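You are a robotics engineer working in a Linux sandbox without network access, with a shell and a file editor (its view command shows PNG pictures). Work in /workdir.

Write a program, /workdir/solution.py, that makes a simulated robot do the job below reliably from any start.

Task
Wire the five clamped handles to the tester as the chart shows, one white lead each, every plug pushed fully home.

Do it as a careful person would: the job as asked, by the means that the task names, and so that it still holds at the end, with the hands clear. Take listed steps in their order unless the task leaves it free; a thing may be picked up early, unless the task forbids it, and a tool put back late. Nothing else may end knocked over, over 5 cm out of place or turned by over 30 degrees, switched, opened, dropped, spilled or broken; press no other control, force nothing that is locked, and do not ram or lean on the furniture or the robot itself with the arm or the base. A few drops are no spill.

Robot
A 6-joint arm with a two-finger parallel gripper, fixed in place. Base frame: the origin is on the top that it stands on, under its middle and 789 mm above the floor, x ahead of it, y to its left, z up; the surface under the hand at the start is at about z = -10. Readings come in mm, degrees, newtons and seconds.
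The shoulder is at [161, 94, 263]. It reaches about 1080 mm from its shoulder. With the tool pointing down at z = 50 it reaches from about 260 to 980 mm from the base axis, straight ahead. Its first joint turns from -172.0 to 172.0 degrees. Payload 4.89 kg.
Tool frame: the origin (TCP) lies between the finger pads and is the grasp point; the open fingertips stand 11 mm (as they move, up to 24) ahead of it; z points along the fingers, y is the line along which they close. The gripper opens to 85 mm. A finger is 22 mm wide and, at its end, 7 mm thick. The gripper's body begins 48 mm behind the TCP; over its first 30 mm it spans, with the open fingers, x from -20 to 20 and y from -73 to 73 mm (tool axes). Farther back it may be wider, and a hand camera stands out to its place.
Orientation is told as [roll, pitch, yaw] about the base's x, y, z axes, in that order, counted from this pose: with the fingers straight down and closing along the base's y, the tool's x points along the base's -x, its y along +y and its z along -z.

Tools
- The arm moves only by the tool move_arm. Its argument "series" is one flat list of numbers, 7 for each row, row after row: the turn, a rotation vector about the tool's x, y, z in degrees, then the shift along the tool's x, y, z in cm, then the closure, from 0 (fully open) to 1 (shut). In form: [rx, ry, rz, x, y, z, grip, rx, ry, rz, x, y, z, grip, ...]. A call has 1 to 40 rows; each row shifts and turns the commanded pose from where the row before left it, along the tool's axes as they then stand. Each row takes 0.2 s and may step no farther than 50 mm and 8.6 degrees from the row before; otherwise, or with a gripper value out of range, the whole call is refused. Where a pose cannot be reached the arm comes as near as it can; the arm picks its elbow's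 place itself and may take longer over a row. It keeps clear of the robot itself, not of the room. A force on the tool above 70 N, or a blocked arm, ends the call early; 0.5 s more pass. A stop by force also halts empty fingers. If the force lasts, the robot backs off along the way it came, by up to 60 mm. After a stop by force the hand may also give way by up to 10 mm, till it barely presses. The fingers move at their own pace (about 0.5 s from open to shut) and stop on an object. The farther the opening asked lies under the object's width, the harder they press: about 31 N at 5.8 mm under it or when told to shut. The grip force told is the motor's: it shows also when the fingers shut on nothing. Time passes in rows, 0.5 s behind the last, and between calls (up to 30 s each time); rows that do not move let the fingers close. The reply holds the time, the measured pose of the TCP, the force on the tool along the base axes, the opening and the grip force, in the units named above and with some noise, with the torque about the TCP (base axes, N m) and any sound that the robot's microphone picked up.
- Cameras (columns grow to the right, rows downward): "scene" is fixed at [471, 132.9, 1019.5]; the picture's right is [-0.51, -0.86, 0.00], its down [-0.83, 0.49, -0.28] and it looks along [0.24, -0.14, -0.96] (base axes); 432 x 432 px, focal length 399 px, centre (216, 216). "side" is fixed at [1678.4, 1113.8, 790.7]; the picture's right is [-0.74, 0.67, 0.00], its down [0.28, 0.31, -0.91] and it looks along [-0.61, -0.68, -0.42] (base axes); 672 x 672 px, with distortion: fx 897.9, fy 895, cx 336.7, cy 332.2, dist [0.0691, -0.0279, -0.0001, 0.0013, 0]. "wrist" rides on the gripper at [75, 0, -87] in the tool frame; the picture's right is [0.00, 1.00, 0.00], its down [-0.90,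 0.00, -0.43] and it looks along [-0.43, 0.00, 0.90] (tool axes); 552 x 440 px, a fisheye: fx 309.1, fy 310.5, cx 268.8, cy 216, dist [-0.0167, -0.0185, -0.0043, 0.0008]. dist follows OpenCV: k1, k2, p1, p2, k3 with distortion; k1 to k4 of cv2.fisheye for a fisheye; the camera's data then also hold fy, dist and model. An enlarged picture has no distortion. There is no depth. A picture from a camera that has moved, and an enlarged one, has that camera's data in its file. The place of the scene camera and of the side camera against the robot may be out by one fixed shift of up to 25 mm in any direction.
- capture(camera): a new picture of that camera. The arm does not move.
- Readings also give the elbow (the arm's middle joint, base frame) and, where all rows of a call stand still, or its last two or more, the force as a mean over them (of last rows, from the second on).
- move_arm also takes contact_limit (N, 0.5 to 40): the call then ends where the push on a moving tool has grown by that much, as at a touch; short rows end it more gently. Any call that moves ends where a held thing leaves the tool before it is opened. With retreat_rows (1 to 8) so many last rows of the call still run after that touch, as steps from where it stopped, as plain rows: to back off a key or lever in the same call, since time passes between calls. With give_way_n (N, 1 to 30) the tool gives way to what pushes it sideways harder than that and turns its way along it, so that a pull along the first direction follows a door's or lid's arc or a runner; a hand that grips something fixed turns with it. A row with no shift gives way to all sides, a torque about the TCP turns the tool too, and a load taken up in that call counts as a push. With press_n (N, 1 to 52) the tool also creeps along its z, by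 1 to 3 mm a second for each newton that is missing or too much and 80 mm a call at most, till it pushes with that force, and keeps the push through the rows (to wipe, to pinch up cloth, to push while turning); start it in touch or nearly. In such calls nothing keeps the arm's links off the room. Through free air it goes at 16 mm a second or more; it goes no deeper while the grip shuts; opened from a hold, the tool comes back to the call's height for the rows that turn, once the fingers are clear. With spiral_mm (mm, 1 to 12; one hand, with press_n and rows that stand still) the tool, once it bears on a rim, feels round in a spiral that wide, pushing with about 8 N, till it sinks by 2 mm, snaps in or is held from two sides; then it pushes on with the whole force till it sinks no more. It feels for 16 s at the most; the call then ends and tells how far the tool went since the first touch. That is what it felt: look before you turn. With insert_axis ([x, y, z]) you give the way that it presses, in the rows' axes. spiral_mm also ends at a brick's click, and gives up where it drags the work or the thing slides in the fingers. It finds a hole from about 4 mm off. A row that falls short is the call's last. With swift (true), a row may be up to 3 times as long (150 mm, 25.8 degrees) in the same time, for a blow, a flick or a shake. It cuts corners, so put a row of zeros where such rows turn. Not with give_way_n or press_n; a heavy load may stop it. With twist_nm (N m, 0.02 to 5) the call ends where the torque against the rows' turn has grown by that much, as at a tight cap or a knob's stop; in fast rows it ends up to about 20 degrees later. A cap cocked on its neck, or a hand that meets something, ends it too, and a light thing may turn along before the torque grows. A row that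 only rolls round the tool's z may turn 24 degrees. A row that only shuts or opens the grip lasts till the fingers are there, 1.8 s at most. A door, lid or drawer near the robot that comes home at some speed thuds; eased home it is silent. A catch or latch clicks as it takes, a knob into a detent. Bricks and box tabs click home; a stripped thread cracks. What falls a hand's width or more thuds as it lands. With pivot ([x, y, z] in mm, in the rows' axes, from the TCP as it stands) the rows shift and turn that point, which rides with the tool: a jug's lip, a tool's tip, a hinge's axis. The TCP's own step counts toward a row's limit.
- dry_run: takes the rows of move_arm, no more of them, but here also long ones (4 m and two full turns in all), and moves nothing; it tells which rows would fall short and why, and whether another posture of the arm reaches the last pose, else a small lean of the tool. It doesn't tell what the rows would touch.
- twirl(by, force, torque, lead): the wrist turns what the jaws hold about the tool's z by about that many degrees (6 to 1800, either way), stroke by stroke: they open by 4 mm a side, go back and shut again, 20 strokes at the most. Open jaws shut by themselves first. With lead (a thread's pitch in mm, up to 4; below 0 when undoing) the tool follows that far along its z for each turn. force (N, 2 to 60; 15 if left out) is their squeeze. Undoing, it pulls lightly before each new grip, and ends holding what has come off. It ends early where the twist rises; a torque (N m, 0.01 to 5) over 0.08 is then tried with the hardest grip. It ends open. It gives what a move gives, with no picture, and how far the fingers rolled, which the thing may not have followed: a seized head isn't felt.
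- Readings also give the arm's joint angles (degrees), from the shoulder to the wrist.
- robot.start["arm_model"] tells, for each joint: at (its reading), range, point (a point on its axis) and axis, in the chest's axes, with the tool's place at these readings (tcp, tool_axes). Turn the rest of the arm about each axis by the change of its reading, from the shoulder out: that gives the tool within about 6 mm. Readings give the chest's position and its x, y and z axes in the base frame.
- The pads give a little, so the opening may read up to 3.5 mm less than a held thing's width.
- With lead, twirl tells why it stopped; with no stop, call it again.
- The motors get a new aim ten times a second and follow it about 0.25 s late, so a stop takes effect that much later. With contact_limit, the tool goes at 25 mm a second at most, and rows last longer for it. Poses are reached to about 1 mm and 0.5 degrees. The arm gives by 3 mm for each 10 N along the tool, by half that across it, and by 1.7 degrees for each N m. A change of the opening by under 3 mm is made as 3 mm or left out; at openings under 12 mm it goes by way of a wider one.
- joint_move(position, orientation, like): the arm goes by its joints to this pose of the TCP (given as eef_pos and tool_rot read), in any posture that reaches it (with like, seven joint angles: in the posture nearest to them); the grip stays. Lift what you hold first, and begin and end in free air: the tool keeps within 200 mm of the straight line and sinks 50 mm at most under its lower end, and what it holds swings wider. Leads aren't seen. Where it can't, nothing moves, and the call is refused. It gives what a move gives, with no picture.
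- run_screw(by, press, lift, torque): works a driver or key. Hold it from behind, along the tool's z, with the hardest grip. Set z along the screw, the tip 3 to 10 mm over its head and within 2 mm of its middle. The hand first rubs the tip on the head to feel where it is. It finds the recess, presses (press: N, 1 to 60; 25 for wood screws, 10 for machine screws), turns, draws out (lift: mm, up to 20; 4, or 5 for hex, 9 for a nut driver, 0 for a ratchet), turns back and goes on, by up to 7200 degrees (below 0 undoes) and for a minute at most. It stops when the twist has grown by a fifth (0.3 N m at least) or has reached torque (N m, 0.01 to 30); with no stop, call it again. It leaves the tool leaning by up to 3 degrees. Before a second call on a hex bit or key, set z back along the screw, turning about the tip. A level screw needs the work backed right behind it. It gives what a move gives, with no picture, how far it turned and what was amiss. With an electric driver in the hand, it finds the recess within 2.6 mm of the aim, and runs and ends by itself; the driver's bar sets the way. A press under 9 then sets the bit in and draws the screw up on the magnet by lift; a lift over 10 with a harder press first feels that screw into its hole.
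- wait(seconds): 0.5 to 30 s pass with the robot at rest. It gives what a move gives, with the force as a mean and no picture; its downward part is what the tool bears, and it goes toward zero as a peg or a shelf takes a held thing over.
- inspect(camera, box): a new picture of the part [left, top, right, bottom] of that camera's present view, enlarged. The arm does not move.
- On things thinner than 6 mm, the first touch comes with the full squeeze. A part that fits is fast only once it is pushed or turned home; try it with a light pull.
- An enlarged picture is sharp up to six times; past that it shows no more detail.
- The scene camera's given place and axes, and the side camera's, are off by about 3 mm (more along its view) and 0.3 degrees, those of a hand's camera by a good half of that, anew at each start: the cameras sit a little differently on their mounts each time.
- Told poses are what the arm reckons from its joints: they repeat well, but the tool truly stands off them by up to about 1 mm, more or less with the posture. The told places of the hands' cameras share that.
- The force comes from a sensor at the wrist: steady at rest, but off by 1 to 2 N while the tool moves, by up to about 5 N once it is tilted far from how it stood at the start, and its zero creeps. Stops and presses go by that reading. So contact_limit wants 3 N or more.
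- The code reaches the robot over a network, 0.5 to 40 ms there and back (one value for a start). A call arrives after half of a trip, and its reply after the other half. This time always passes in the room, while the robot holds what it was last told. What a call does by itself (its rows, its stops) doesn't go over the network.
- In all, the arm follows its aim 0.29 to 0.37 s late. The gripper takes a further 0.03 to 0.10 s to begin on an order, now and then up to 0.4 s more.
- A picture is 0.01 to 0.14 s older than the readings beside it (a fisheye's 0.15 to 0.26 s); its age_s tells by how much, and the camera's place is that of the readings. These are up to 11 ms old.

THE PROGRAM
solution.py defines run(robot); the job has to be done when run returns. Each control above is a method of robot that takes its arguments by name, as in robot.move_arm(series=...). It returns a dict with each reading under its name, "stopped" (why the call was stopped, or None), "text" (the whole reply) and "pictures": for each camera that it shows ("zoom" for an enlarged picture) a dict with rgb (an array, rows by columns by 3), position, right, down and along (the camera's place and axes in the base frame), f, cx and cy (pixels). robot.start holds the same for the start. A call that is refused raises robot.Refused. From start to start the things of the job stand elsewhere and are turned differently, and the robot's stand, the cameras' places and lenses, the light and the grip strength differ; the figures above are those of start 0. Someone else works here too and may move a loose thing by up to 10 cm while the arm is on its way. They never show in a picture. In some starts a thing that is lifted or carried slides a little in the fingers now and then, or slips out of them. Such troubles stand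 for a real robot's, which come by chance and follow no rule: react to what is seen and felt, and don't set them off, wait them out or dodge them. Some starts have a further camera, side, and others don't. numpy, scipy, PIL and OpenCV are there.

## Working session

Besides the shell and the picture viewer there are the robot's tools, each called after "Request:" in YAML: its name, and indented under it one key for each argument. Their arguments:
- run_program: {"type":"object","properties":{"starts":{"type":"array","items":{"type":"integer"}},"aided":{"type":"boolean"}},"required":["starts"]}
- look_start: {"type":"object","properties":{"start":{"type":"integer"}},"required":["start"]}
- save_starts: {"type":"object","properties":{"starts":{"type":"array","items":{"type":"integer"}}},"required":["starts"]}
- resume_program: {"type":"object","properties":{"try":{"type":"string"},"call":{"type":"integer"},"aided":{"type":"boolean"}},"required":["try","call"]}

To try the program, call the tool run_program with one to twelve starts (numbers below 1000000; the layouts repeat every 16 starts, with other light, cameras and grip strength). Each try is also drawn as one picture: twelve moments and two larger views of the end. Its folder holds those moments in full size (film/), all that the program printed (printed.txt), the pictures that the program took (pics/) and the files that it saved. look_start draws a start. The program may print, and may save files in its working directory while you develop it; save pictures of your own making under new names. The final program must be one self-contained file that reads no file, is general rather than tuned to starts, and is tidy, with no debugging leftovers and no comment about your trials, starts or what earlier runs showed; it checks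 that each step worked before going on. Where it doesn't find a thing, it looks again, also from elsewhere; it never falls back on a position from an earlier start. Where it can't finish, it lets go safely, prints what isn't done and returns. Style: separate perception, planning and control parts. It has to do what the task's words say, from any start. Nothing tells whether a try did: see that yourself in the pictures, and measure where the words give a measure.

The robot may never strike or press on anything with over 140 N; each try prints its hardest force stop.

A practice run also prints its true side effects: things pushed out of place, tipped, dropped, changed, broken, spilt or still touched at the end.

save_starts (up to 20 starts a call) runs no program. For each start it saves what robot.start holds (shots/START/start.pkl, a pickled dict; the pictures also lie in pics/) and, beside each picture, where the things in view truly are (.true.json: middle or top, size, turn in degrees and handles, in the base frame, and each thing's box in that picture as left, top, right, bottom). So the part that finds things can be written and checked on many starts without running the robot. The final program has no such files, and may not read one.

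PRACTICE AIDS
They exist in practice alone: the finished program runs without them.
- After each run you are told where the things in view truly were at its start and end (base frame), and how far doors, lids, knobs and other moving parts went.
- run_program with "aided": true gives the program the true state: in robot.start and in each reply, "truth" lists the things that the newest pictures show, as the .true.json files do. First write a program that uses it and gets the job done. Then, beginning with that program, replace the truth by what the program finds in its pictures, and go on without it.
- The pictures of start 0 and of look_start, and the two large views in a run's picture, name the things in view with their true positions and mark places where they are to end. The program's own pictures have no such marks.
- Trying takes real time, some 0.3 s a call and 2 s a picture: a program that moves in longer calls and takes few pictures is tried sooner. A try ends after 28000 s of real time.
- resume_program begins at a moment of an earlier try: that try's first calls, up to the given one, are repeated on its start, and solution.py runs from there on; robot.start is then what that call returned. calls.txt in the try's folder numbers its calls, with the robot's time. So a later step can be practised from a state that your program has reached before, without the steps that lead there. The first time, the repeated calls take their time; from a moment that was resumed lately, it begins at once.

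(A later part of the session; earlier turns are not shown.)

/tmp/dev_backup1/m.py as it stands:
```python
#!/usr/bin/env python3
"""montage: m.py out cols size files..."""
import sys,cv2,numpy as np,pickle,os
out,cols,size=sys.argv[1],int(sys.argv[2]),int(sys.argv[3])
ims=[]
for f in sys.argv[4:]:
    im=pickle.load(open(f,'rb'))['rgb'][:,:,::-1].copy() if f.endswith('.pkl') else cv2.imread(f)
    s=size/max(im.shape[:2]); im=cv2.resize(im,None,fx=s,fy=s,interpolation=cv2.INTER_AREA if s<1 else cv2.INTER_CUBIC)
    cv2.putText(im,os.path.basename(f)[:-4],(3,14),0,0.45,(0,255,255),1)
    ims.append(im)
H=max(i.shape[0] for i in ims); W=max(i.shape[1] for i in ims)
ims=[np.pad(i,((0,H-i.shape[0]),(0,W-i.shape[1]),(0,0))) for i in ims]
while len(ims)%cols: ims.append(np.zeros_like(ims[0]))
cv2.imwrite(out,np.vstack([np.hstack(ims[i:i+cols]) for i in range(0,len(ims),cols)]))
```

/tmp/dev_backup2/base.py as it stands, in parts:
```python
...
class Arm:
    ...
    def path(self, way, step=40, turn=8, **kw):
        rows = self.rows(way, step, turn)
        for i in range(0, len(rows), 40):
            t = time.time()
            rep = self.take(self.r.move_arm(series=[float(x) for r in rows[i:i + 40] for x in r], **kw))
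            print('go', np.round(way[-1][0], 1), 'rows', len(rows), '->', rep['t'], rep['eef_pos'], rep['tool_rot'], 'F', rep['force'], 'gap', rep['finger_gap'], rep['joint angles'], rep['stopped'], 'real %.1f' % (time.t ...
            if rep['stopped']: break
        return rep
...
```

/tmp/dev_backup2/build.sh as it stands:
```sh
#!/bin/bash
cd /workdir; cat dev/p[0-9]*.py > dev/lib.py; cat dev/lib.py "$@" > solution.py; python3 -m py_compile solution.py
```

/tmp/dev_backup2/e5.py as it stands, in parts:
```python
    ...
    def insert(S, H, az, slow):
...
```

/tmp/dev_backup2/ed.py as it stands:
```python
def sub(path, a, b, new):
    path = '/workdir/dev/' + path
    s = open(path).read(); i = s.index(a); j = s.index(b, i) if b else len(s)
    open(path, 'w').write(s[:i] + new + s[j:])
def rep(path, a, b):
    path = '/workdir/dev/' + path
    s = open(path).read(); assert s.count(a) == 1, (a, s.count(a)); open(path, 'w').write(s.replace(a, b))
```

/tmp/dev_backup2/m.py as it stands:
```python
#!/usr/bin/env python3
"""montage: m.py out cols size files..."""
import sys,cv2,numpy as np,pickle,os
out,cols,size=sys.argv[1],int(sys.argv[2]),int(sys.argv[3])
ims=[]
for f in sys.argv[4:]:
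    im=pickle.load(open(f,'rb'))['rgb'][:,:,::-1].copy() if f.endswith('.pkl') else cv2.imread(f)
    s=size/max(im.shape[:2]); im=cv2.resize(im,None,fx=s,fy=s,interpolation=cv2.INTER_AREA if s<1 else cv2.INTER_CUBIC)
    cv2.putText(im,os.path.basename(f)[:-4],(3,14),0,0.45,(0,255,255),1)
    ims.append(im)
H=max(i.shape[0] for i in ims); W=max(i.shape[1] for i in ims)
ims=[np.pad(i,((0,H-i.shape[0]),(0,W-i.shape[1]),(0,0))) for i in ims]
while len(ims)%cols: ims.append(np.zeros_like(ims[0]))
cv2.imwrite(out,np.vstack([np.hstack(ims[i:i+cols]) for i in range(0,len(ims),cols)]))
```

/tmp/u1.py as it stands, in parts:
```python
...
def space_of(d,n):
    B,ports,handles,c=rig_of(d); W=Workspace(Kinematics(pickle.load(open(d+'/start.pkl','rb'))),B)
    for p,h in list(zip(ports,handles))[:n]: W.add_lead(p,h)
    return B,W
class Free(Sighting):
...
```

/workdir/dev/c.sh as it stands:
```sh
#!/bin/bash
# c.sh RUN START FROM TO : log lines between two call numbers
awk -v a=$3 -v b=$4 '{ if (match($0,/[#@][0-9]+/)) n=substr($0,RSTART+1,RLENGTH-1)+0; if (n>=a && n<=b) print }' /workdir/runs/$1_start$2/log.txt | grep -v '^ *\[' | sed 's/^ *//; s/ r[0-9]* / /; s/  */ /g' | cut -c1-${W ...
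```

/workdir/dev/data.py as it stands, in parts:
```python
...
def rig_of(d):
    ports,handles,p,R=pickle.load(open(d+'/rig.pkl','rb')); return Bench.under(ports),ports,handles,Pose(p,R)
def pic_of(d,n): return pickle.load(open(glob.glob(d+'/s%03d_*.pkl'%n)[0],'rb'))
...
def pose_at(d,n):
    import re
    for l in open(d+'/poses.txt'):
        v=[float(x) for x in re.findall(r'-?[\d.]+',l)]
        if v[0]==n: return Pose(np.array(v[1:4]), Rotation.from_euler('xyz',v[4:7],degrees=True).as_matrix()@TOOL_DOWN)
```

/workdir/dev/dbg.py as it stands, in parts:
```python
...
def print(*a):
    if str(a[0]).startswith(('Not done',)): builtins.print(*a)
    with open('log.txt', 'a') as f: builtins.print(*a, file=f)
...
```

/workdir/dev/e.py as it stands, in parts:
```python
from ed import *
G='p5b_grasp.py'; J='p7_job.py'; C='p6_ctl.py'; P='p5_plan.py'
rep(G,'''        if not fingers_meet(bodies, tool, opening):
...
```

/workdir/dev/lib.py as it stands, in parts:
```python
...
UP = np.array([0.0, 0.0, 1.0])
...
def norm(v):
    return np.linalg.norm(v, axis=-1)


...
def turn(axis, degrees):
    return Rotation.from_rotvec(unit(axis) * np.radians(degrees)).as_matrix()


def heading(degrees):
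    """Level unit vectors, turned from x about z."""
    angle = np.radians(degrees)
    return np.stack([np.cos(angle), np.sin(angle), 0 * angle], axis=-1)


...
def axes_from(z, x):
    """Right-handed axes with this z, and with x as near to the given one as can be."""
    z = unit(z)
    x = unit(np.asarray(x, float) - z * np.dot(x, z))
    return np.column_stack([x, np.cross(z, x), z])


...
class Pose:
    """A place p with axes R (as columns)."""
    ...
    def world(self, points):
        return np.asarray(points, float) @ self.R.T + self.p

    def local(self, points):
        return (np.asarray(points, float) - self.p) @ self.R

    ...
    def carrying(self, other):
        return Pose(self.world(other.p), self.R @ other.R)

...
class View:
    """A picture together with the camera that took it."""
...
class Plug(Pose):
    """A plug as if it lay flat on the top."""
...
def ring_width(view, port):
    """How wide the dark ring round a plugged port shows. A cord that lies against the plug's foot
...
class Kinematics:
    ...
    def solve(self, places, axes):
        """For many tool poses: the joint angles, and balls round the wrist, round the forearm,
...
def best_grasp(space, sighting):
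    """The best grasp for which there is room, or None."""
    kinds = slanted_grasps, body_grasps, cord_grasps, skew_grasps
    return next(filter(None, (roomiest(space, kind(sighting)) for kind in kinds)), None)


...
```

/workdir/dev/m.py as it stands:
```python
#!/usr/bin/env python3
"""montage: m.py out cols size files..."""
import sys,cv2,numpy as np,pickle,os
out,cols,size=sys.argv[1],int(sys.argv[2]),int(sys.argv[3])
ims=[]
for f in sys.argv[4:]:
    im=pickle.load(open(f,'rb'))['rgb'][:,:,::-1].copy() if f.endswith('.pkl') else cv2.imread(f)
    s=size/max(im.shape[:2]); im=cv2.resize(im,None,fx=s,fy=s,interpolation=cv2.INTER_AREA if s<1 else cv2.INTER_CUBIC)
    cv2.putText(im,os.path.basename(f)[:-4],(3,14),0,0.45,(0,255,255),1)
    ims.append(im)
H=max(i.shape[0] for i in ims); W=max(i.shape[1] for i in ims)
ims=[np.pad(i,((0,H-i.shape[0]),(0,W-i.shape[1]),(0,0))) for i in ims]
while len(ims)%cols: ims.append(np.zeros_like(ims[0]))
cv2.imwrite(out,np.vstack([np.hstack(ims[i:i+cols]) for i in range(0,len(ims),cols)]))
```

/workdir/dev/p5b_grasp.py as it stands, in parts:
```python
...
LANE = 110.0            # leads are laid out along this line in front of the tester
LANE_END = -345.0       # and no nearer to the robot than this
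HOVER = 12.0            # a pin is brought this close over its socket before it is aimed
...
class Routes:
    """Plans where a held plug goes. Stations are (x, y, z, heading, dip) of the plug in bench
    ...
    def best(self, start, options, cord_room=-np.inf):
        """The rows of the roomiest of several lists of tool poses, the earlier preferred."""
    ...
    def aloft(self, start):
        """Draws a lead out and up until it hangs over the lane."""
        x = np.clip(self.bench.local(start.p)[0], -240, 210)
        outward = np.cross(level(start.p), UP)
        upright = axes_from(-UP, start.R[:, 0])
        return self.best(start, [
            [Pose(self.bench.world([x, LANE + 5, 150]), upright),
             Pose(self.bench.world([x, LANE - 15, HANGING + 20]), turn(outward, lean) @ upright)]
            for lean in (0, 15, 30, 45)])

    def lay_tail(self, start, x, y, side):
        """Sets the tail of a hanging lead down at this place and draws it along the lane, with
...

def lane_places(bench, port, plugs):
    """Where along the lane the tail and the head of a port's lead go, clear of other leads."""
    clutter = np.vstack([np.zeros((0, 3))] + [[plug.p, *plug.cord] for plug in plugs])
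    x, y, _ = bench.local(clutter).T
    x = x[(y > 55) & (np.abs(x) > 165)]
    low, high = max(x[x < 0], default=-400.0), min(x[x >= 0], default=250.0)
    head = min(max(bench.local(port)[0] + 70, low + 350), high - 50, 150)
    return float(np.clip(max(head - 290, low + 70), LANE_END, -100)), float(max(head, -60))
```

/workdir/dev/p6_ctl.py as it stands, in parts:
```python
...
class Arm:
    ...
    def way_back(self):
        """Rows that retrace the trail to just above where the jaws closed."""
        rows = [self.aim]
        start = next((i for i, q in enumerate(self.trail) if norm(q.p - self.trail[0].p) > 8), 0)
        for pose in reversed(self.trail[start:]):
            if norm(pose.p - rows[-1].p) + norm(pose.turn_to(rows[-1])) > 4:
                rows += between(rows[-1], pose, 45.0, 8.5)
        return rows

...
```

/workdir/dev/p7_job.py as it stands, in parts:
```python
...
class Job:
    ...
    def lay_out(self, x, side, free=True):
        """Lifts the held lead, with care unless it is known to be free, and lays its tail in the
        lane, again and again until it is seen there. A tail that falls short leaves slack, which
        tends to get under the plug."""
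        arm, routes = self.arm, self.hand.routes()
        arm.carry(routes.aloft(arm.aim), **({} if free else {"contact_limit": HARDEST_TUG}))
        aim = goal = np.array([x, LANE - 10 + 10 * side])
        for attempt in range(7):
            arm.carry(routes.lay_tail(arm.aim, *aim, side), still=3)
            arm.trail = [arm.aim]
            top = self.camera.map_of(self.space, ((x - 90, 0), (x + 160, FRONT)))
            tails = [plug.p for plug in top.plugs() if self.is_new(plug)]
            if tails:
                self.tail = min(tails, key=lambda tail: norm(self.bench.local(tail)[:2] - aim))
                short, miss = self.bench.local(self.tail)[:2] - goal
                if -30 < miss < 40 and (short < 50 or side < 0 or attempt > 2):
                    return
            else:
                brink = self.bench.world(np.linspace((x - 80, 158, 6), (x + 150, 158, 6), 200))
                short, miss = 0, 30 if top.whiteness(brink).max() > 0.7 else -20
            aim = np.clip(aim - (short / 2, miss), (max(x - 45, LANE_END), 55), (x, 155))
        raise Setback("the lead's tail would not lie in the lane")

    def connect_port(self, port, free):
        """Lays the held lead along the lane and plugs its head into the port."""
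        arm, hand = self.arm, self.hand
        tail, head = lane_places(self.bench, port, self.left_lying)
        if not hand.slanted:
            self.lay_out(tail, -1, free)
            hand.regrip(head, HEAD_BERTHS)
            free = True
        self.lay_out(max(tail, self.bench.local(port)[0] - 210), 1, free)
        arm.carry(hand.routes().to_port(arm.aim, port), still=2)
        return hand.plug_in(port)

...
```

```bash
cd /workdir; grep -H "SETBACK\|leant\|pop\|thud" runs/032_*/log.txt | sed 's#runs/032_start##; s#/log.txt: *# #' | cut -c1-190
```

```text
60 !!SETBACK pick @361 a plug does not lie where it was expected
61 !!SETBACK lay_out @341 there is no clear way for the arm
61 !!SETBACK regrip @365 a plug does not lie where it was expected
62 #206 t447.4 r703 n27  [ 20.1 135.7 202. ] F [-0.   0.4  0.1] g 12.0 J6 104.0 heard: thud
63 !!SETBACK pick @168 a plug does not lie where it was expected
66 !!SETBACK pick @132 a plug does not lie where it was expected
66 #197 t394.9 r600 n3  [61.9 12.1 93.3] F [ 1.3 -1.4 -1.2] g 12.2 J6 104.1 heard: pop
66 #239 t476.1 r725 n3  [62.9 15.8 90.6] F [ 0.9 -2.3 -1. ] g 12.2 J6 107.5 heard: pop
66 #277 t552.4 r845 n3  [62.5 17.6 87.2] F [ 1.9 -2.7 -1.1] g 12.2 J6 109.1 heard: pop
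66 #317 t640.3 r995 n3  [64.5 17.  89.4] F [ 1.1 -2.5 -0.6] g 12.2 J6 109.0 heard: pop
66 #357 t725.4 r1143 n3  [64.3 17.1 90.5] F [ 1.5 -2.8 -0.9] g 12.2 J6 109.3 heard: pop
66 #394 t817.6 r1305 n3  [63.5 17.  87.4] F [ 1.6 -2.6 -1. ] g 12.2 J6 109.5 heard: pop
66 #431 t895.7 r1438 n3  [63.6 17.1 87.4] F [ 1.6 -2.5 -0.7] g 12.2 J6 109.2 heard: pop
66 !!SETBACK plug_in @504 the plug did not snap home
66 !!SETBACK pick @517 a plug does not lie where it was expected
66 !!SETBACK pick @526 a plug does not lie where it was expected
66 !!SETBACK close_on @540 the fingers came down on something
66 !!SETBACK wire @544 a lead could not be wired in spite of several attempts
```

```bash
cd /workdir && N=400 W=200 dev/c.sh 032 66 100 290 | grep -v '^#' | grep -v "^ *\[\|^ *\]" | cut -c1-190 | head -80
```

```text
<push_home @101 seated 2 tip [ 9.8 -0.2 -1.7] 
><plug_in @103 (Pose([ 727.9 -113.8 206.8] 134.5) Pose([ 2.7 0. 20.3] 45.0)) 
><connect_handle @105 None 
><wire @105 None 
Port 1 is wired.
>wire @105
>pick_loose_lead @105
<look_over @108 (P(214,79 h94 c312) P(181,50 h59 c3) P(292,68 h73 c228) P(346,6 h123 c84+) P(306,-3 h52 c273+) P(366,25 h70 c168) P(356,-108 h-92 c84+)) 
<look_over @111 (P(-307,-37 h121 c99) P(-187,1 h98 c72)) 
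<next_lead @111 P(-307,-37 h121 c99) cpu1.6
<nose_up @114 4.08 TRUE [1.5 0.1 0.3] tilt 88 
<close_on @119 move(-306,-36 h121 z[-0.1 -0.3 -0.9] w12 o20 c1 cost3.3) Pose([ 3.2 0. 23.4] 109.4) 
><pick @120 None 
><pick_loose_lead @120 False 
>connect_port @120
>lay_out @120
<lay_out @123 x-160 side -1 tail [-152.6 99.2] 
><put_down @128 [837.1 116.1 3.3] 
<nose_up @130 -15.41 TRUE [2.1 3. 4.3] tilt 69 
!!SETBACK pick @132 a plug does not lie where it was expected
Trying again: a plug does not lie where it was expected.
><let_go @136 None 
>pick_loose_lead @136
<look_over @139 (P(214,79 h94 c312) P(181,51 h60 c3) P(292,69 h74 c228) P(152,162 h-6 c207) P(346,7 h123 c273+) P(305,-2 h52 c273+) P(365,26 h70 c168) P(356,-104 h91 c33)) 
<next_lead @139 P(152,162 h-6 c207) cpu1.1
<nose_up @142 -17.58 TRUE [0.7 0.1 3.3] tilt 72 
<nose_up @145 -15.50 TRUE [-1.8 -0.2 3.3] tilt 72 
<nose_up @148 -16.80 TRUE [ 0.8 -0.3 3.3] tilt 72 
<close_on @153 SLANT(152,162 h-4 z[ 0.6 0.1 -0.8] w12 o26 c1 cost2.6) Pose([-0.8 -0. 22.8] 38.2) 
><pick @154 None 
><pick_loose_lead @154 False 
>connect_port @154
>lay_out @154
<lay_out @158 x-150 side 1 tail [-127.1 89.6] 
>plug_in @159
<plug_advance @160 (0.80 0.65) TRUE [ 1.8 -0.4 1.1] tilt 1 
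><find_socket @163 ([ 1.6 -2. -0.4] [[ 0.2 1. -0.1]
<push_home @184 seated 3 tip [ 7.7 0.8 -3.3] 
><plug_in @186 (Pose([735.9 8.6 79.8] 119.4) Pose([-0.3 0. 23.5] 38.2)) 
><connect_port @188 (Pose([735.9 8.6 79.8] 119.4) Pose([-0.3 0. 23.5] 38.2)) 
<gap_over_port @189 2.15 
<ring_width @189 10.60 
Trying again: the cord lies under the plug.
><let_go @191 None 
><unplug @199 True 
>connect_port @199
>lay_out @199
<lay_out @202 x-150 side 1 tail [-99.9 101.3] 
>plug_in @203
<plug_advance @204 (-1.00 0.64) TRUE [-0.2 -0.4 0.9] tilt 6 
><find_socket @207 ([ 1.4 -2. -0.8] [[ 0.2 1. -0.1]
<push_home @226 seated 3 tip [ 7.9 0.9 -0.4] 
><plug_in @228 (Pose([736.7 12.7 77.8] 125.0) Pose([-0.9 0. 22.7] 38.2)) 
><connect_port @230 (Pose([736.7 12.7 77.8] 125.0) Pose([-0.9 0. 22.7] 38.2)) 
<gap_over_port @231 1.05 
<ring_width @231 11.70 
Trying again: the cord lies under the plug.
><let_go @233 None 
><unplug @241 True 
>connect_port @241
>lay_out @241
<lay_out @244 x-150 side 1 tail [-102.9 104.1] 
>plug_in @245
<plug_advance @246 (-1.00 0.65) TRUE [-0.9 0. 0.5] tilt 5 
><find_socket @251 ([ 0.9 -2.2 -0.5] [[ 0.2 1. -0.1]
<push_home @264 seated 3 tip [8.8 0.7 0.6] 
><plug_in @266 (Pose([737.2 14.2 75. ] 128.5) Pose([-1.5 0. 21.9] 38.2)) 
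><connect_port @268 (Pose([737.2 14.2 75. ] 128.5) Pose([-1.5 0. 21.9] 38.2)) 
<gap_over_port @269 0.26 
<ring_width @269 13.00 
Trying again: the cord lies under the plug.
><let_go @271 None 
><unplug @279 True 
>connect_port @279
>lay_out @279
<lay_out @284 x-150 side 1 tail [-105.3 122.2] 
>plug_in @285
<plug_advance @286 (-1.10 0.62) TRUE [ 0.1 -0. 0. ] tilt 1 
```

```bash
cd /workdir && N=400 W=200 dev/c.sh 032 66 290 550 | grep -v '^#' | grep "lay_out @.*x\|push_home\|ring_w\|gap_over\|SETB\|free_end\|close_on\|put_down\|next_lead\|advance" | cut -c1-150; d=runs/032_start66; python3 dev/m.py v/a.png 4 300 $d/s160_*.pkl $d/s187_*.pkl $d/s189_*.pkl $d/s202_*.pkl $d/s204_*.pkl $d/s230_*.pkl $d/s231_*.pkl $d/s269_*.pkl $d/s129_*.pkl $d/s132_*.pkl $d/s158_*.pkl $d/s246_*.pkl
```

```text
<push_home @303 seated 3 tip [8.7 0.7 0.2] 
<gap_over_port @308 0.16 
<ring_width @308 11.90 
<lay_out @324 x-150 side 1 tail [-100.6 123.2] 
<plug_advance @326 (-1.20 0.65) TRUE [ 0.2 -0.1 -0.2] tilt 0 
<push_home @342 seated 3 tip [8.3 0.6 0.6] 
<gap_over_port @347 0.11 
<ring_width @347 12.70 
<lay_out @366 x-150 side 1 tail [-118.5 99.8] 
<plug_advance @368 (0.10 0.63) TRUE [ 0.8 0.3 -0.1] tilt 0 
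<push_home @381 seated 3 tip [7.5 0.7 0.4] 
<gap_over_port @386 1.96 
<ring_width @386 11.00 
<lay_out @401 x-150 side 1 tail [-101.8 124.9] 
<plug_advance @403 (-1.70 0.63) TRUE [-0.3 0. -0.5] tilt 2 
<push_home @418 seated 3 tip [6.2 0.6 0.1] 
<gap_over_port @423 2.28 
<ring_width @423 11.30 
<lay_out @440 x-150 side 1 tail [-118.8 95.7] 
<plug_advance @442 (-0.80 0.51) TRUE [ 1.1 -0.1 -0.7] tilt 1 
<push_home @499 seated 2 tip [6.6 0.5 1.9] 
!!SETBACK plug_in @504 the plug did not snap home
<next_lead @515 P(34,83 h-50 c51) cpu1.5
!!SETBACK pick @517 a plug does not lie where it was expected
<next_lead @524 P(35,82 h-52 c51) cpu1.5
!!SETBACK pick @526 a plug does not lie where it was expected
<next_lead @533 P(17,97 h49 c147) cpu1.7
!!SETBACK close_on @540 the fingers came down on something
!!SETBACK wire @544 a lead could not be wired in spite of several attempts
```

View /workdir/v/a.png

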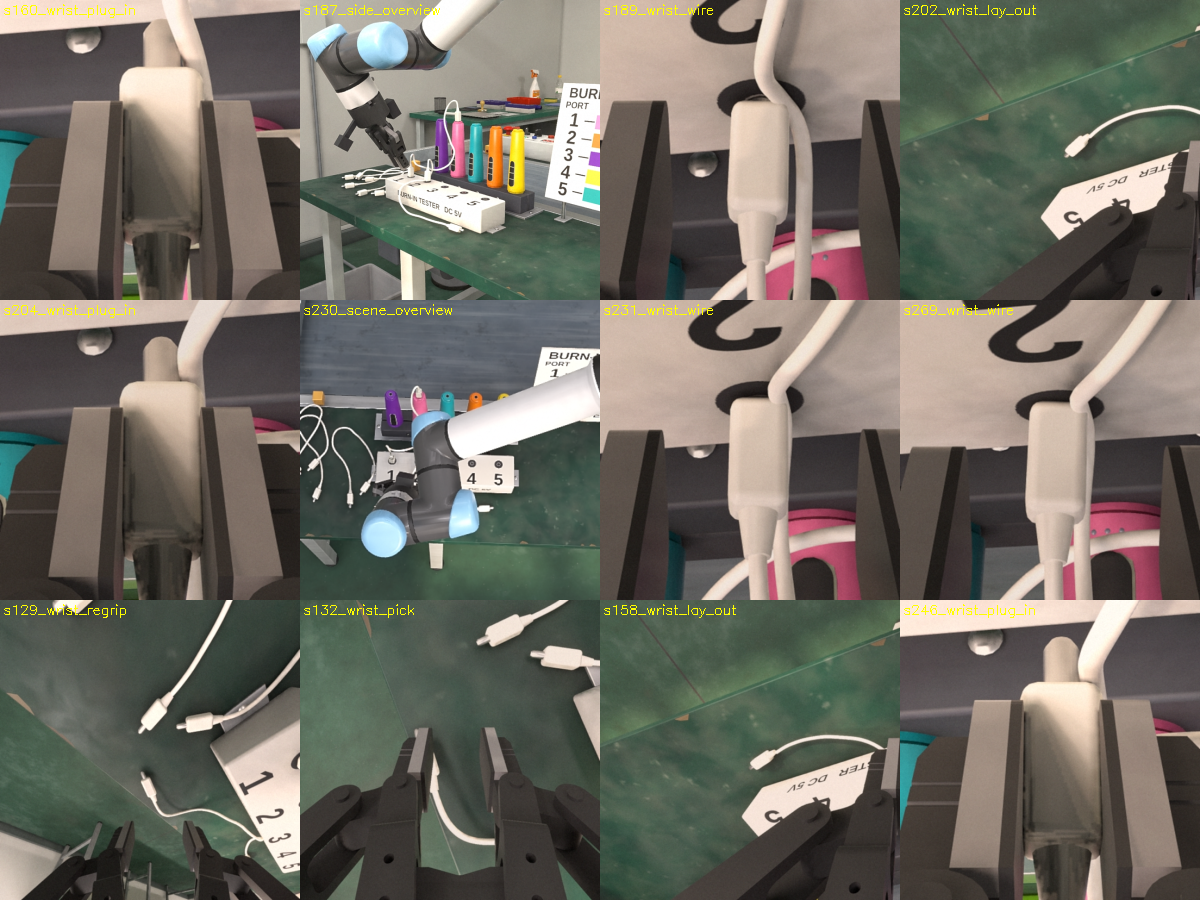

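```bash
cd /workdir && cat > /tmp/f7.py <<'E'
import sys,re; sys.path.insert(0,'/tmp')
from u1 import *
R=[]
for d in sorted(glob.glob('/workdir/runs/027_*')+glob.glob('/workdir/runs/03[1-9]_*')):
    if len(sys.argv)>1 and d.split('/')[-1][:3] not in sys.argv[1:]: continue
    k=0; B,ports,handles,c=rig_of(d); cur=None
    for l in open(d+'/log.txt'):
        if l.startswith('Port'): k+=1
        m=re.search(r'<lay_out @\d+ x(\S+) side 1 tail \[(.*)\]',l)
        if m: t=np.array(m[2].split(),float)-[120-60*k,0]; x=float(m[1])-(120-60*k)
        m=re.search(r'<gap_over_port @(\d+) (\S+)',l)
        if m:
            w=ring_width(View(pic_of(d,int(m[1])),c),ports[k]); cur=[t,k+1,w,float(m[2]),d[-11:-8]+d[-2:]+'@'+m[1],None,x]; R.append(cur)
        m=re.search(r'<find_free_end @\d+ P\((\S+),(\S+) h(\S+)',l)
        if m and cur and cur[5] is None: cur[5]=(int(m[1])-(120-60*k),int(m[2]),int(m[3]))
R.sort(key=lambda r:r[0][0])
o=['%4d %3d p%d %s %s'%(*r[0],r[1],'>%4d %3d h%-4d'%r[5] if r[5] else ' '*15,'' if 17<r[2]<21 and r[3]<1.5 else 'BAD'+r[4]) for r in R]
n=(len(o)+2)//3
for i in range(n): print(''.join('%-44s'%a for a in o[i::n]))
E
python3 /tmp/f7.py
```

```text
Traceback (most recent call last):
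  File "/tmp/f7.py", line 13, in <module>
    w=ring_width(View(pic_of(d,int(m[1])),c),ports[k]); cur=[t,k+1,w,float(m[2]),d[-11:-8]+d[-2:]+'@'+m[1],None,x]; R.append(cur)
                                                             ^
NameError: name 't' is not defined
```

```bash
cd /workdir && sed -i 's/<lay_out @\\d+ x/<lay_out @\\d+ +x/' /tmp/f7.py && python3 /tmp/f7.py
```

```text
-264 111 p4 >-263 108 h149                  -223 106 p2 >-222  94 h157                  -178  99 p2                 BAD03266@386    
-262 112 p4 >-262 107 h151                  -221 100 p4 >-221  89 h145                  -177 125 p2 >-161 126 h148                  
-260 113 p5 >-258 108 h142                  -219 114 p5 >-201  98 h128                  -177 149 p1 >-169 141 h133                  
-260 116 p4 >-257 114 h159                  -218 107 p3 >-213  94 h170                  -177 106 p5 >-164  99 h123                  
-258  99 p5 >-262  87 h147                  -218 116 p5 >-223 101 h148                  -175 104 p3 >-172 105 h164                  
-256 115 p4 >-256 112 h147                  -218  94 p5 >-222  87 h144                  -172  95 p3 >-170  97 h153                  
-254 110 p5 >-257 104 h151                  -218  93 p5 >-212  89 h137                  -168 110 p2 >-165 115 h73                   
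-253 116 p1 >-252 110 h-171                 -216 113 p1 >-218 104 h152                  -166 126 p2 >-158 129 h113                  
-251 103 p4 >-249  92 h152                  -216  99 p3 >-210  99 h129                  -165 122 p2                 BAD03266@308    
-250  99 p5 >-249  84 h159                  -216  90 p1 >-205  99 h170                  -163 109 p1 >-155 111 h154                  
-250 115 p1 >-252 112 h150                  -215  99 p3 >-209 100 h124                  -163 113 p5 >-144 100 h166                  
-249  91 p2 >-245  97 h161                  -215  90 p1 >-213  95 h-180                 -163  86 p3 >-145  90 h173                  
-249 138 p4 >-236 134 h145                  -213 120 p5 >-188  98 h139                  -163 127 p3 >-159 124 h145                  
-247 108 p3 >-243 108 h132                  -213  90 p3 >-207  81 h137                  -162 104 p2                 BAD03266@269    
-246 110 p4 >-247 109 h160                  -211  90 p4 >-197  85 h146                  -161 124 p2                 BAD03266@423    
-244 119 p1 >-243 118 h163                  -211  85 p1 >-204  86 h153                  -160 123 p2                 BAD03266@347    
-242  97 p1 >-239 100 h151                  -211  99 p4 >-209  83 h136                  -159 101 p2                 BAD03266@231    
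-242  98 p3 >-243  89 h146                  -211  90 p3 >-194 101 h-171                 -159  92 p2 >-159  93 h177                  
-240 111 p5 >-233 120 h153                  -210 108 p4 >-208 104 h151                  -156 114 p2 >-160 111 h118                  
-239  89 p2 >-218  74 h73                   -209 100 p4 >-211  88 h145                  -155 127 p1 >-157 120 h130                  
-236 121 p1 >-233 114 h-168                 -209  92 p5 >-209  86 h143                  -154 130 p2 >-144 126 h139                  
-236 112 p2 >-238 112 h166                  -207 102 p3 >-199 100 h-127                 -154 144 p1 >-155 138 h129                  
-235 113 p2 >-235 107 h152                  -204 104 p1 >-193 109 h158                  -150 126 p5 >-136 119 h129                  
-235 116 p2 >-239 115 h162                  -204 100 p1 >-208  90 h170                  -149 131 p2 >-156 118 h127  BAD02755@157    
-234 110 p5 >-223 106 h135                  -199  90 p1 >-181  98 h117                  -147  93 p3 >-145  90 h-173                 
-234  91 p4 >-228  94 h141                  -198  91 p1 >-183  94 h129                  -146  84 p3 >-142  86 h164                  
-233 121 p1 >-230 115 h-168                 -197  93 p5 >-200  82 h158                  -145 130 p2                 BAD03155@129    
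-233 119 p2 >-238 115 h144                  -197  89 p3 >-184  97 h-178                 -143 132 p4 >-146 130 h145                  
-232  97 p4 >-235  91 h157                  -197 102 p2 >-197  89 h157  BAD03160@133    -142 103 p2 >-117  94 h-174                 
-231 100 p2 >-225 105 h-138                 -196 120 p4 >-180 105 h132                  -139  93 p5 >-147  84 h125                  
-231  92 p4 >-241  87 h140                  -196 115 p1 >-199 105 h164                  -139 122 p3 >-141 120 h109  BAD03156@291    
-231 117 p4 >-233 115 h152                  -196  99 p1 >-198  90 h167                  -135 132 p3 >-139 124 h161                  
-229 120 p3 >-231 108 h166                  -188  98 p5 >-190  84 h156  BAD03160@517    -130  93 p2 > -95  66 h-162                 
-229 132 p4 >-226 119 h157                  -188  90 p1 >-172  98 h174                  -125  91 p2 >-120  88 h-173                 
-229 115 p4 >-232 113 h153                  -187 119 p2 >-169 122 h147                  -124  92 p4 >-125  87 h179                  
-226 119 p3 >-229 108 h168                  -187 124 p2 >-192 112 h130                  -120  82 p3 >-118  86 h167  BAD03157@285    
-226 117 p1 >-225 108 h162                  -187  89 p2                 BAD03266@189    -119  83 p3 >-111  86 h161                  
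-226 100 p4 >-236  93 h152                  -183  86 p1 >-180  81 h155                  -118  95 p3 >-117  93 h155                  
-225  99 p1 >-225 100 h154                  -182 114 p5 >-186 109 h161                  -109  89 p3                 BAD03155@237    
-225 116 p4 >-229 113 h153                  -182  96 p3 >-180  83 h-165                 -107  81 p3 >-102  88 h175                  
-224 118 p2 >-227 116 h131                  -180 115 p5 >-175 113 h124                  -103 100 p2 >-107  80 h142                  
-224  91 p5 >-233  84 h146                  -179  97 p2 >-182  83 h161                   -62  90 p2 > -55 104 h-39  BAD03160@280    
```

```bash
cd /workdir; grep -n "force on the tool\|70 N\|above" runs/032_start57/log.txt | cut -c1-250; f(){ N=400 W=200 dev/c.sh 032 $1 $2 $3 | grep -v '^#' | grep -v "^ *\[\|^ *\]" | cut -c1-170; echo; }; f 60 352 375; f 61 328 380; f 63 158 180; f 62 196 210
```

```text
309:      #243 t470.2 r740 n12 4.0 [-170.4  116.7   25.1] F [-1.8  0.4  4.5] g 12.0 J6 -35.5 stopped in row 12: the force on the tool passed its limit at 70 N (the readings are from after the stop)
<push_home @352 seated 8 tip [10.9 0.9 -0.7] 
><plug_in @354 (Pose([ 290.1 -479.1 199.1] 143.1) Pose([ 0.6 0. 25.7] 53.7)) 
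><connect_handle @356 None 
><wire @356 None 
Port 4 is wired.
>wire @356
>pick_loose_lead @356
<look_over @359 (P(265,51 h92 c123+) P(287,49 h87 c120+) P(272,-110 h-88 c123+) P(273,-128 h96 c3)) 
<next_lead @359 P(273,-128 h96 c3) 
!!SETBACK pick @361 a plug does not lie where it was expected
Trying again: a plug does not lie where it was expected.
><let_go @365 None 
>pick_loose_lead @365
<look_over @368 (P(266,53 h93 c183) P(289,50 h88 c177)) 
<next_lead @368 P(266,53 h93 c183) 
<nose_up @371 0.00 TRUE [4.8 1.4 3.4] tilt 75 

><connect_handle @329 None 
><wire @329 None 
Port 4 is wired.
>wire @329
>pick_loose_lead @329
<look_over @332 (P(339,75 h-25 c351+) P(335,94 h-17 c351+)) 
<next_lead @332 P(335,94 h-17 c351+) 
<nose_up @335 0.00 TRUE [0.2 2.3 0.2] tilt 90 
<close_on @340 move(336,91 h-16 z[ 0.2 -0.4 -0.9] w12 o26 c1 cost7.3) Pose([-4.4 -0. 28.3] 75.1) 
><pick @341 None 
><pick_loose_lead @341 True 
>connect_port @341
>lay_out @341
!!SETBACK lay_out @341 there is no clear way for the arm
Trying again: there is no clear way for the arm.
><let_go @346 None 
>pick_loose_lead @346
<look_over @349 (P(335,93 h-14 c351+) P(340,74 h-24 c351+)) 
<next_lead @349 P(340,74 h-24 c351+) 
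<close_on @355 move(258,110 h-24 z[ 0. 0. -1.] w4 o18 c0 cost11.4) Pose([ 0.5 -0. 18.3] 90.0) 
><pick @356 None 
><pick_loose_lead @356 True 
>connect_port @356
>lay_out @356
<lay_out @359 x-330 side -1 tail [-193.5 85.5] 
><put_down @364 [612.2 -16.1 2.7] 
!!SETBACK regrip @365 a plug does not lie where it was expected
Trying again: a plug does not lie where it was expected.
><let_go @369 None 
>pick_loose_lead @369
<look_over @372 (P(18,74 h-68 c45)) 
<look_over @375 (P(-229,65 h168 c156) P(16,77 h-75 c129)) 
<next_lead @375 P(18,74 h-68 c45) 
<nose_up @378 -0.11 TRUE [ 0.6 -0.5 0.2] tilt 90 

><plug_in @158 (Pose([ 564.5 -234.3 205.9] 141.7) Pose([ 4.1 0. 19.6] 51.2)) 
><connect_handle @160 None 
><wire @160 None 
Port 2 is wired.
>wire @160
>pick_loose_lead @160
<look_over @163 (P(289,128 h86 c261+) P(355,66 h117 c351+) P(329,124 h85 c126+) P(339,27 h89 c33+) P(322,-39 h-114 c30+)) 
<look_over @166 (P(-195,117 h34 c180) P(-233,126 h47 c159) P(-324,23 h47 c21)) 
<next_lead @166 P(-324,23 h47 c21) cpu1.8
!!SETBACK pick @168 a plug does not lie where it was expected
Trying again: a plug does not lie where it was expected.
><let_go @172 None 
>pick_loose_lead @172
<look_over @175 (P(290,128 h86 c261+) P(330,124 h84 c126+) P(356,65 h118 c354+) P(340,27 h89 c33+) P(322,-41 h-114 c129+)) 
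<look_over @178 (P(-195,117 h34 c180) P(-233,126 h47 c159) P(-324,23 h47 c21)) 
<next_lead @178 P(-233,126 h47 c159) cpu1.8

<close_on @197 SLANT(-270,60 h138 z[-0.4 0.3 -0.9] w12 o26 c1 cost3.2) Pose([-0.9 -0. 26.2] 59.9) 
><pick @198 None 
><pick_loose_lead @198 False 
>connect_port @198
>lay_out @198
<lay_out @207 x-210 side 1 tail [-182.2 96.7] 
>plug_in @208
<plug_advance @209 (0.40 0.47) TRUE [ 3.1 0. -1.1] tilt 6 
```

```bash
cd /workdir && r=runs/032_start; python3 dev/m.py v/a.png 4 300 ${r}60/s358_*.pkl ${r}60/s361_*.pkl ${r}61/s342_*.pkl ${r}61/s365_*.pkl ${r}63/s165_*.pkl ${r}63/s168_*.pkl ${r}66/s517_*.pkl ${r}66/s535_*.pkl
```

```text
(no output)
```

View /workdir/v/a.png

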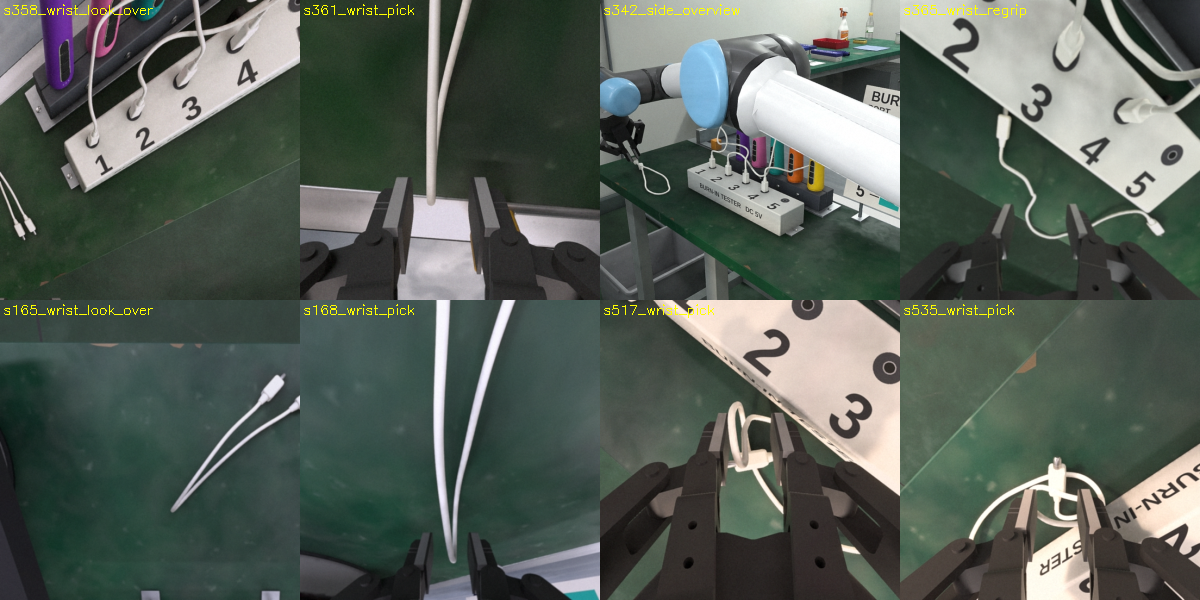

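```bash
cd /workdir && N=400 W=200 dev/c.sh 032 57 232 247 | cut -c1-170;  N=400 W=200 dev/c.sh 032 62 198 208 | cut -c1-170; N=400 W=200 dev/c.sh 032 66 441 512 | awk 'NR<14 || NR>60' | cut -c1-170; r=runs/032_start; python3 dev/m.py v/a.png 4 300 ${r}57/s235_*.pkl ${r}57/s247_*.pkl ${r}62/s20[1357]_*.pkl ${r}66/s505_*.pkl ${r}66/s514_*.pkl
```

```text
<look_over @232 (P(-170,97 h153 c186)) 
<find_free_end @232 P(-170,97 h153 c186) 
>connect_handle @232
#233 t455.9 n10 [-172. 97. 52.4] F [ 0.1 0.1 -0.4] g 26.4 J6 28.4
<nose_up @235 -1.24 TRUE [0.9 0.7 0.1] tilt 90 
#236 t457.5 n3 [-170.8 95.9 42.1] F [ 0.2 0.4 -0.3] g 26.4 J6 27.7
#237 t458.4 n1 [-170.4 94.9 38.7] F [ 0.1 0.5 -0.4] g 26.4 J6 27.4
#238 t461.3 n14 4.0 [-169.9 95. 24. ] F [0.4 0.3 0.4] g 26.4 J6 27.5 stopped in row 12: touch
#239 t462.2 n1 [-171.1 96.2 25. ] F [ 0.3 0.2 -0.5] g 26.4 J6 27.6
#240 t463.4 n1 [-171.1 96.2 24.9] F [ 0.4 0.3 -0.6] g 12.0 J6 27.6
<close_on @240 move(-171,96 h154 z[ 0. 0. -1.] w12 o26 c1 cost0.0) Pose([-0.6 -0. 18.7] 88.9) 
#241 t464.5 n2 [-171. 96.3 49.2] F [-0.2 0. -1. ] g 12.0 J6 27.6
><pick @241 None 
#242 t467.2 n10 [-170.9 116.8 38.9] F [ 0.1 -0.3 -0.5] g 12.0 J6 -35.5
#243 t470.2 n12 4.0 [-170.4 116.7 25.1] F [-1.8 0.4 4.5] g 12.0 J6 -35.5 stopped in row 12: the force on the tool passed its limit at 70 N (the readings are from after th
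#244 t471.0 n1 [-170.6 116.8 26. ] F [-0.2 0.1 -0.6] g 12.0 J6 -35.5
#245 t472.1 n1 [-170.6 116.7 25.9] F [ 0.1 0.2 -0.9] g 44.4 J6 -35.5
#246 t473.8 n5 [-170.9 116.6 96.1] F [ 0.2 0.2 -1.3] g 44.4 J6 -35.5
><put_down @246 [499.8 178.5 2.3] 
#198 t405.5 n2 [-258.5 54.5 53.5] F [-0.7 -0.6 0.3] g 12.0 J6 16.3
><pick @198 None 
><pick_loose_lead @198 False 
>connect_port @198
>lay_out @198
#199 t422.8 n15 10.0 [-241.4 97.1 449.8] F [-0.1 -0.1 -0.4] g 12.0 J6 28.2
#200 t429.0 n28 [ 19.2 136.1 202. ] F [-0.4 -0.1 0.1] g 12.0 J6 104.1
#202 t435.1 n27 [ 19.8 136.3 202.5] F [-0.7 0.5 0.2] g 12.0 J6 103.6
#204 t441.3 n27 [ 21. 135.6 202.8] F [-0. 0.1 0.1] g 12.0 J6 103.4
#206 t447.4 n27 [ 20.1 135.7 202. ] F [-0. 0.4 0.1] g 12.0 J6 104.0 heard: thud
<lay_out @207 x-210 side 1 tail [-182.2 96.7] 
#208 t451.5 n17 [ 4.6 23.1 94.5] F [-0.5 -0.9 -2.9] g 12.0 J6 112.6
>plug_in @208
#441 t937.3 n13 [63.4 15.2 94.8] F [ 1.2 -2. -0.8] g 12.2 J6 109.1
>plug_in @441
<plug_advance @442 (-0.80 0.51) TRUE [ 1.1 -0.1 -0.7] tilt 1 
#443 t938.9 n3 [62.4 14.1 87.7] F [ 1.2 -2.6 -0.5] g 12.2 J6 109.0
#444 t940.2 n3 [63.3 14.3 87.7] F [ 1.5 -2.6 -0.5] g 12.2 J6 109.0
#445 t941.5 n3 [62.7 14.9 87.4] F [ 1.1 -2.3 -0.3] g 12.2 J6 109.4
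#446 t942.9 n9 4.0 [62.7 15.1 86.1] F [ 1.1 -2.7 1.4] g 12.2 J6 109.4 stopped in row 4: touch
#447 t953.6 n2 [62.6 16.6 80. ] F [ 2.4 -3.2 1. ] g 12.2 J6 111.0 the tool went since the first touch: [-0.3, 1.0, -5.5] stopped in row 2: it sank and bears again, or is 
><find_socket @447 ([ 1. -2.4 -0.3] [[ 0.2 1. -0.1]
#448 t954.9 n3 [62.7 15.6 80. ] F [-2.8 -1.5 9.2] g 12.2 J6 109.6
#449 t956.2 n3 [62.8 15.3 80.1] F [-1.1 0.3 12.8] g 12.2 J6 109.4
#450 t957.6 n3 [62.7 15.4 79.5] F [-2.6 0.5 17.3] g 12.2 J6 109.5
#451 t958.9 n3 [62.6 15.6 78.3] F [-0.6 0.8 19.9] g 12.2 J6 109.5
#499 t1023.0 n6 [62.8 16.5 75.7] F [ 0. -4. 2.9] g 12.2 J6 110.1
<push_home @499 seated 2 tip [6.6 0.5 1.9] 
#500 t1024.5 n4 [62.8 16.4 75.8] F [ 4.8 -5. -10.6] g 12.2 J6 110.0
#501 t1025.8 n3 [62.9 16.1 75.8] F [ 3.5 -4.7 -14.9] g 12.2 J6 109.9
#502 t1027.1 n3 [64.6 18.1 85.1] F [ 1.7 -3. -1.1] g 12.2 J6 110.3
#503 t1028.2 n2 [64.5 17.8 85. ] F [ 1.9 -3. -1. ] g 12.2 J6 110.3
#504 t1029.4 n2 [64.5 18. 96.4] F [ 1.5 -2.8 -1. ] g 12.2 J6 110.3
!!SETBACK plug_in @504 the plug did not snap home
Trying again: the plug did not snap home.
#507 t1038.2 n40 [62.6 15.9 75.9] F [-2.5 -5.1 33.6] g 12.2 J6 109.4
#508 t1042.9 n20 [ 29.4 117.4 192.3] F [ 0.1 -0.2 -0.6] g 12.2 J6 108.2
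#509 t1044.9 n6 [ 79.5 109.6 63.7] F [-0.4 -0.3 -0.2] g 12.2 J6 107.4
#510 t1049.8 n26 4.0 [ 79.4 109.8 35.5] F [-1. -0.1 1.3] g 12.2 J6 107.4 stopped in row 22: touch
#511 t1051.0 n1 [ 79.4 109.8 35.5] F [-0.3 -0. 0. ] g 44.5 J6 107.4
#512 t1052.3 n3 [ 79.3 109.8 74.8] F [-0.2 -0.2 -0.3] g 44.5 J6 107.4
><let_go @512 None 
>pick_loose_lead @512
```

View /workdir/v/a.png

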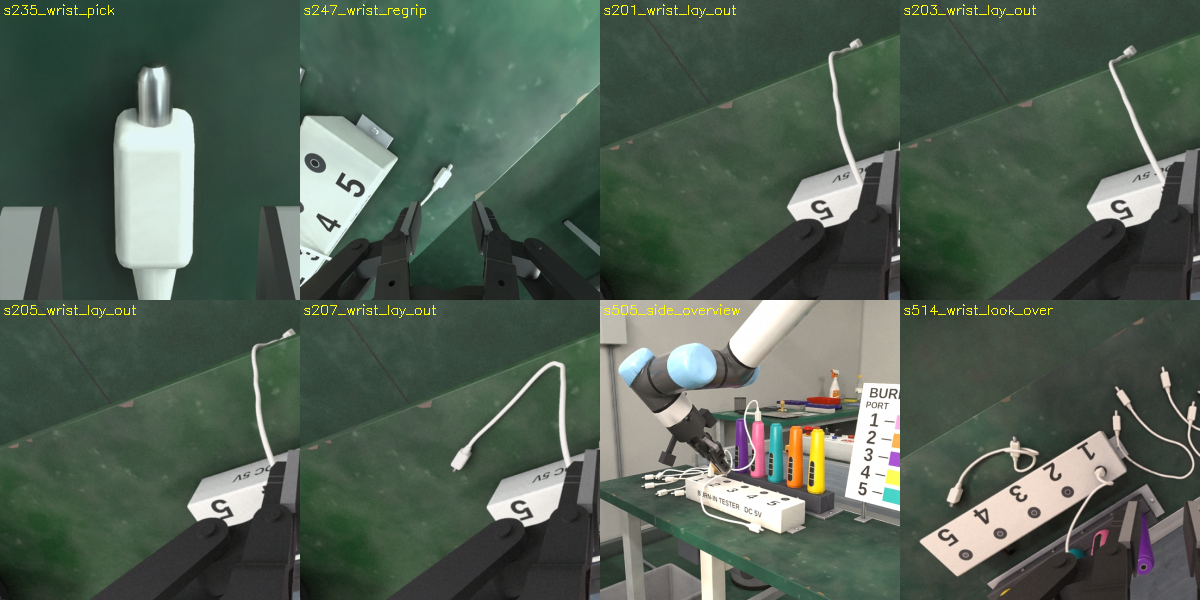

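```bash
cd /workdir/dev && cat > e_tmp.py <<'E'
from ed import *
rep('p6_ctl.py','''        """Rows that retrace the trail to just above where the jaws closed."""
        rows = [self.aim]
        start = next((i for i, q in enumerate(self.trail) if norm(q.p - self.trail[0].p) > 8), 0)
        for pose in reversed(self.trail[start:]):
''','''        """Rows that retrace the trail, from when it first came here, to just above where the
        jaws closed."""
        rows, places = [self.aim], np.array([pose.p for pose in self.trail + [self.aim]])
        start, end = np.argmax(norm(places - places[0]) > 8), np.argmax(norm(places - places[-1]) < 15)
        for pose in reversed(self.trail[start:end]):
''')
rep('p5b_grasp.py','''        upright = axes_from(-UP, start.R[:, 0])
        return self.best(start, [
''','''        uprights = [turn(UP, yaw) @ axes_from(-UP, start.R[:, 0]) for yaw in (0, 30, -30)]
        return self.best(start, [
''')
rep('p5b_grasp.py','''            for lean in (0, 15, 30, 45)])''','''            for upright in uprights for lean in (0, 15, 30, 45)])''')
sub('p5b_grasp.py','def lane_places',None,'''def lane_places(bench, port, plugs):
    """Places along the lane for a port's lead, clear of other leads: for its tail and its head
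    while it is taken anew, and for its tail while it is plugged in. That last one lies far off,
    since a slack cord gets under the plug."""
    clutter = np.vstack([np.zeros((0, 3))] + [[plug.p, *plug.cord] for plug in plugs])
    (x, y, _), at = bench.local(clutter).T, bench.local(port)[0]
    x = x[(y > 55) & (np.abs(x) > 165)]
    low, high = max(x[x < 0], default=-450.0), min(x[x >= 0], default=250.0)
    head = min(max(at + 70, low + 350), high - 50, 150)
    tails = np.clip([head - 290, at - 255], min(max(low + 70, LANE_END), -100), -100)
    return tails[0], max(head, -60), tails[1]


''')
rep('p5b_grasp.py','LANE_END = -345.0','LANE_END = -360.0')
rep('p7_job.py','''        tail, head = lane_places(''','''        tail, head, far_tail = lane_places(''')
rep('p7_job.py','''self.lay_out(max(tail, self.bench.local(port)[0] - 210), 1, free)''','''self.lay_out(far_tail, 1, free)''')
rep('p7_job.py','short < 50','short < 40')
rep('p7_job.py','''until it is seen there. A tail that falls short leaves slack, which
        tends to get under the plug."""''','''until it is seen there."""''')
rep('p7_job.py','''aim = np.clip(aim - (short / 2, miss), (max(x - 45, LANE_END), 55), (x, 155))''','''aim = np.clip(aim - (0.7 * short, miss), (max(x - 80, LANE_END - 40), 55), (x, 155))''')
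E
python3 e_tmp.py && cd .. && dev/build.sh dev/dbg.py && cat > /tmp/f8.py <<'E'
import sys,re; sys.path.insert(0,'/tmp')
from u1 import *
d='/workdir/runs/032_start61'; B,W=space_of(d,4); t=pose_at(d,341)
def H(a,p=(0,0,22.)): a=np.radians(a); return Pose(np.array(p),axes_from([np.cos(a),0,-np.sin(a)],[np.sin(a),0,np.cos(a)]))
r=Routes(W,H(75)).aloft(t); print(r and len(r), W.kinematics.solve(t.p[None],t.R[None])[0])
for d in sorted(glob.glob('/workdir/runs/02[37]_*')):
    B,W=space_of(d,4); o=[]
    st=Pose(B.world([-200,95,450]),axes_from(-UP,B.R@heading(60)))
    for a,side in ((45,1),(30,1),(60,1),(90,-1),(120,-1),(60,-1)):
        R=Routes(W,H(a)); o.append(''.join('.' if all(R.lay_tail(st,x,y,side) for y in (55,110,155)) else 'X' for x in (-330,-360,-380,-400)))
    c=B.local([[155,132,0],[155,-320,0]])
    print(d[-2:],o,c[:,:2].ravel())
E
python3 /tmp/f8.py
```

```text
52 [[  -6.   80.   23.  112.  114. -168.]]
40 ['....', '....', '....', '....', '....', '....'] [-657.  233. -314.  -60.]
41 ['....', '....', '....', '....', '....', '....'] [-516.   81. -530. -371.]
42 ['....', '....', '....', '....', '....', '....'] [-504.  179. -472. -272.]
43 ['....', '....', '....', '....', '....', '....'] [-616.  239. -327. -109.]
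44 ['....', '....', '....', '....', '....', '....'] [-625.  237. -320.  -96.]
45 ['....', '....', '....', '....', '....', '....'] [-521.  194. -467. -255.]
46 ['....', '....', '....', '....', '....', '....'] [-630.  229. -298.  -77.]
47 ['....', '....', '....', '....', '....', '....'] [-510.  199. -457. -250.]
48 ['....', '....', '....', '....', '....', '....'] [-500.  182. -528. -269.]
49 ['....', '....', '....', '....', '....', '....'] [-647.  240. -317.  -69.]
50 ['....', '....', '....', '....', '....', '....'] [-524.  101. -500. -350.]
51 ['....', '....', '....', '....', '....', '....'] [-637.  239. -334.  -96.]
52 ['....', '....', '....', '....', '....', '....'] [-508.  196. -521. -256.]
53 ['....', '....', '....', '....', '....', '....'] [-530.  188. -502. -264.]
54 ['....', '....', '....', '....', '....', '....'] [-637.  233. -311.  -80.]
55 ['....', '....', '....', '....', '....', '....'] [-508.   92. -524. -360.]
```

```bash
cd /workdir && cat > /tmp/f9.py <<'E'
import sys,re; sys.path.insert(0,'/tmp')
from u1 import *
for d in sorted(glob.glob('/workdir/runs/02[37]_*'))[::2]:
    B,W=space_of(d,4); o=[]
    for x in (-380,-400,-420):
        t=''
        for h in (110,130,150,170,200):
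            q=B.carrying(Pose(np.array([x,100,6.]),turn(UP,h))); s=Free(None,Plug(q.p,q.R,q.world([(-21-3*i,0,0) for i in range(40)])),[])
            g=best_grasp(W,s); t+='-' if not g else 'S' if g.slanted else 'b' if g.width>5 else 'c'
        o.append(t)
    print(d[-2:],B.local([0,0,0]),o)
E
python3 /tmp/f9.py
```

```text
40 [-658.   30.    8.] ['bSSSS', 'bbSSS', 'bbSSS']
42 [-649.   36.    3.] ['SSSSS', 'bSSSS', 'bSSSS']
44 [-650.   35.   10.] ['SSSSS', 'bSSSS', 'bbSSS']
46 [-638.   26.    6.] ['bSSSS', 'bbSSS', 'bbSSS']
48 [-663.   59.   11.] ['SSSSS', 'SSSSS', 'bSSSS']
50 [-672.  -39.    3.] ['bSSSS', 'bSSSS', 'bbSSS']
52 [-667.   68.    0.] ['SSSSS', 'SSSSS', 'SSSSS']
54 [-649.   30.    9.] ['SSSSS', 'bSSSS', 'bbSSS']
```

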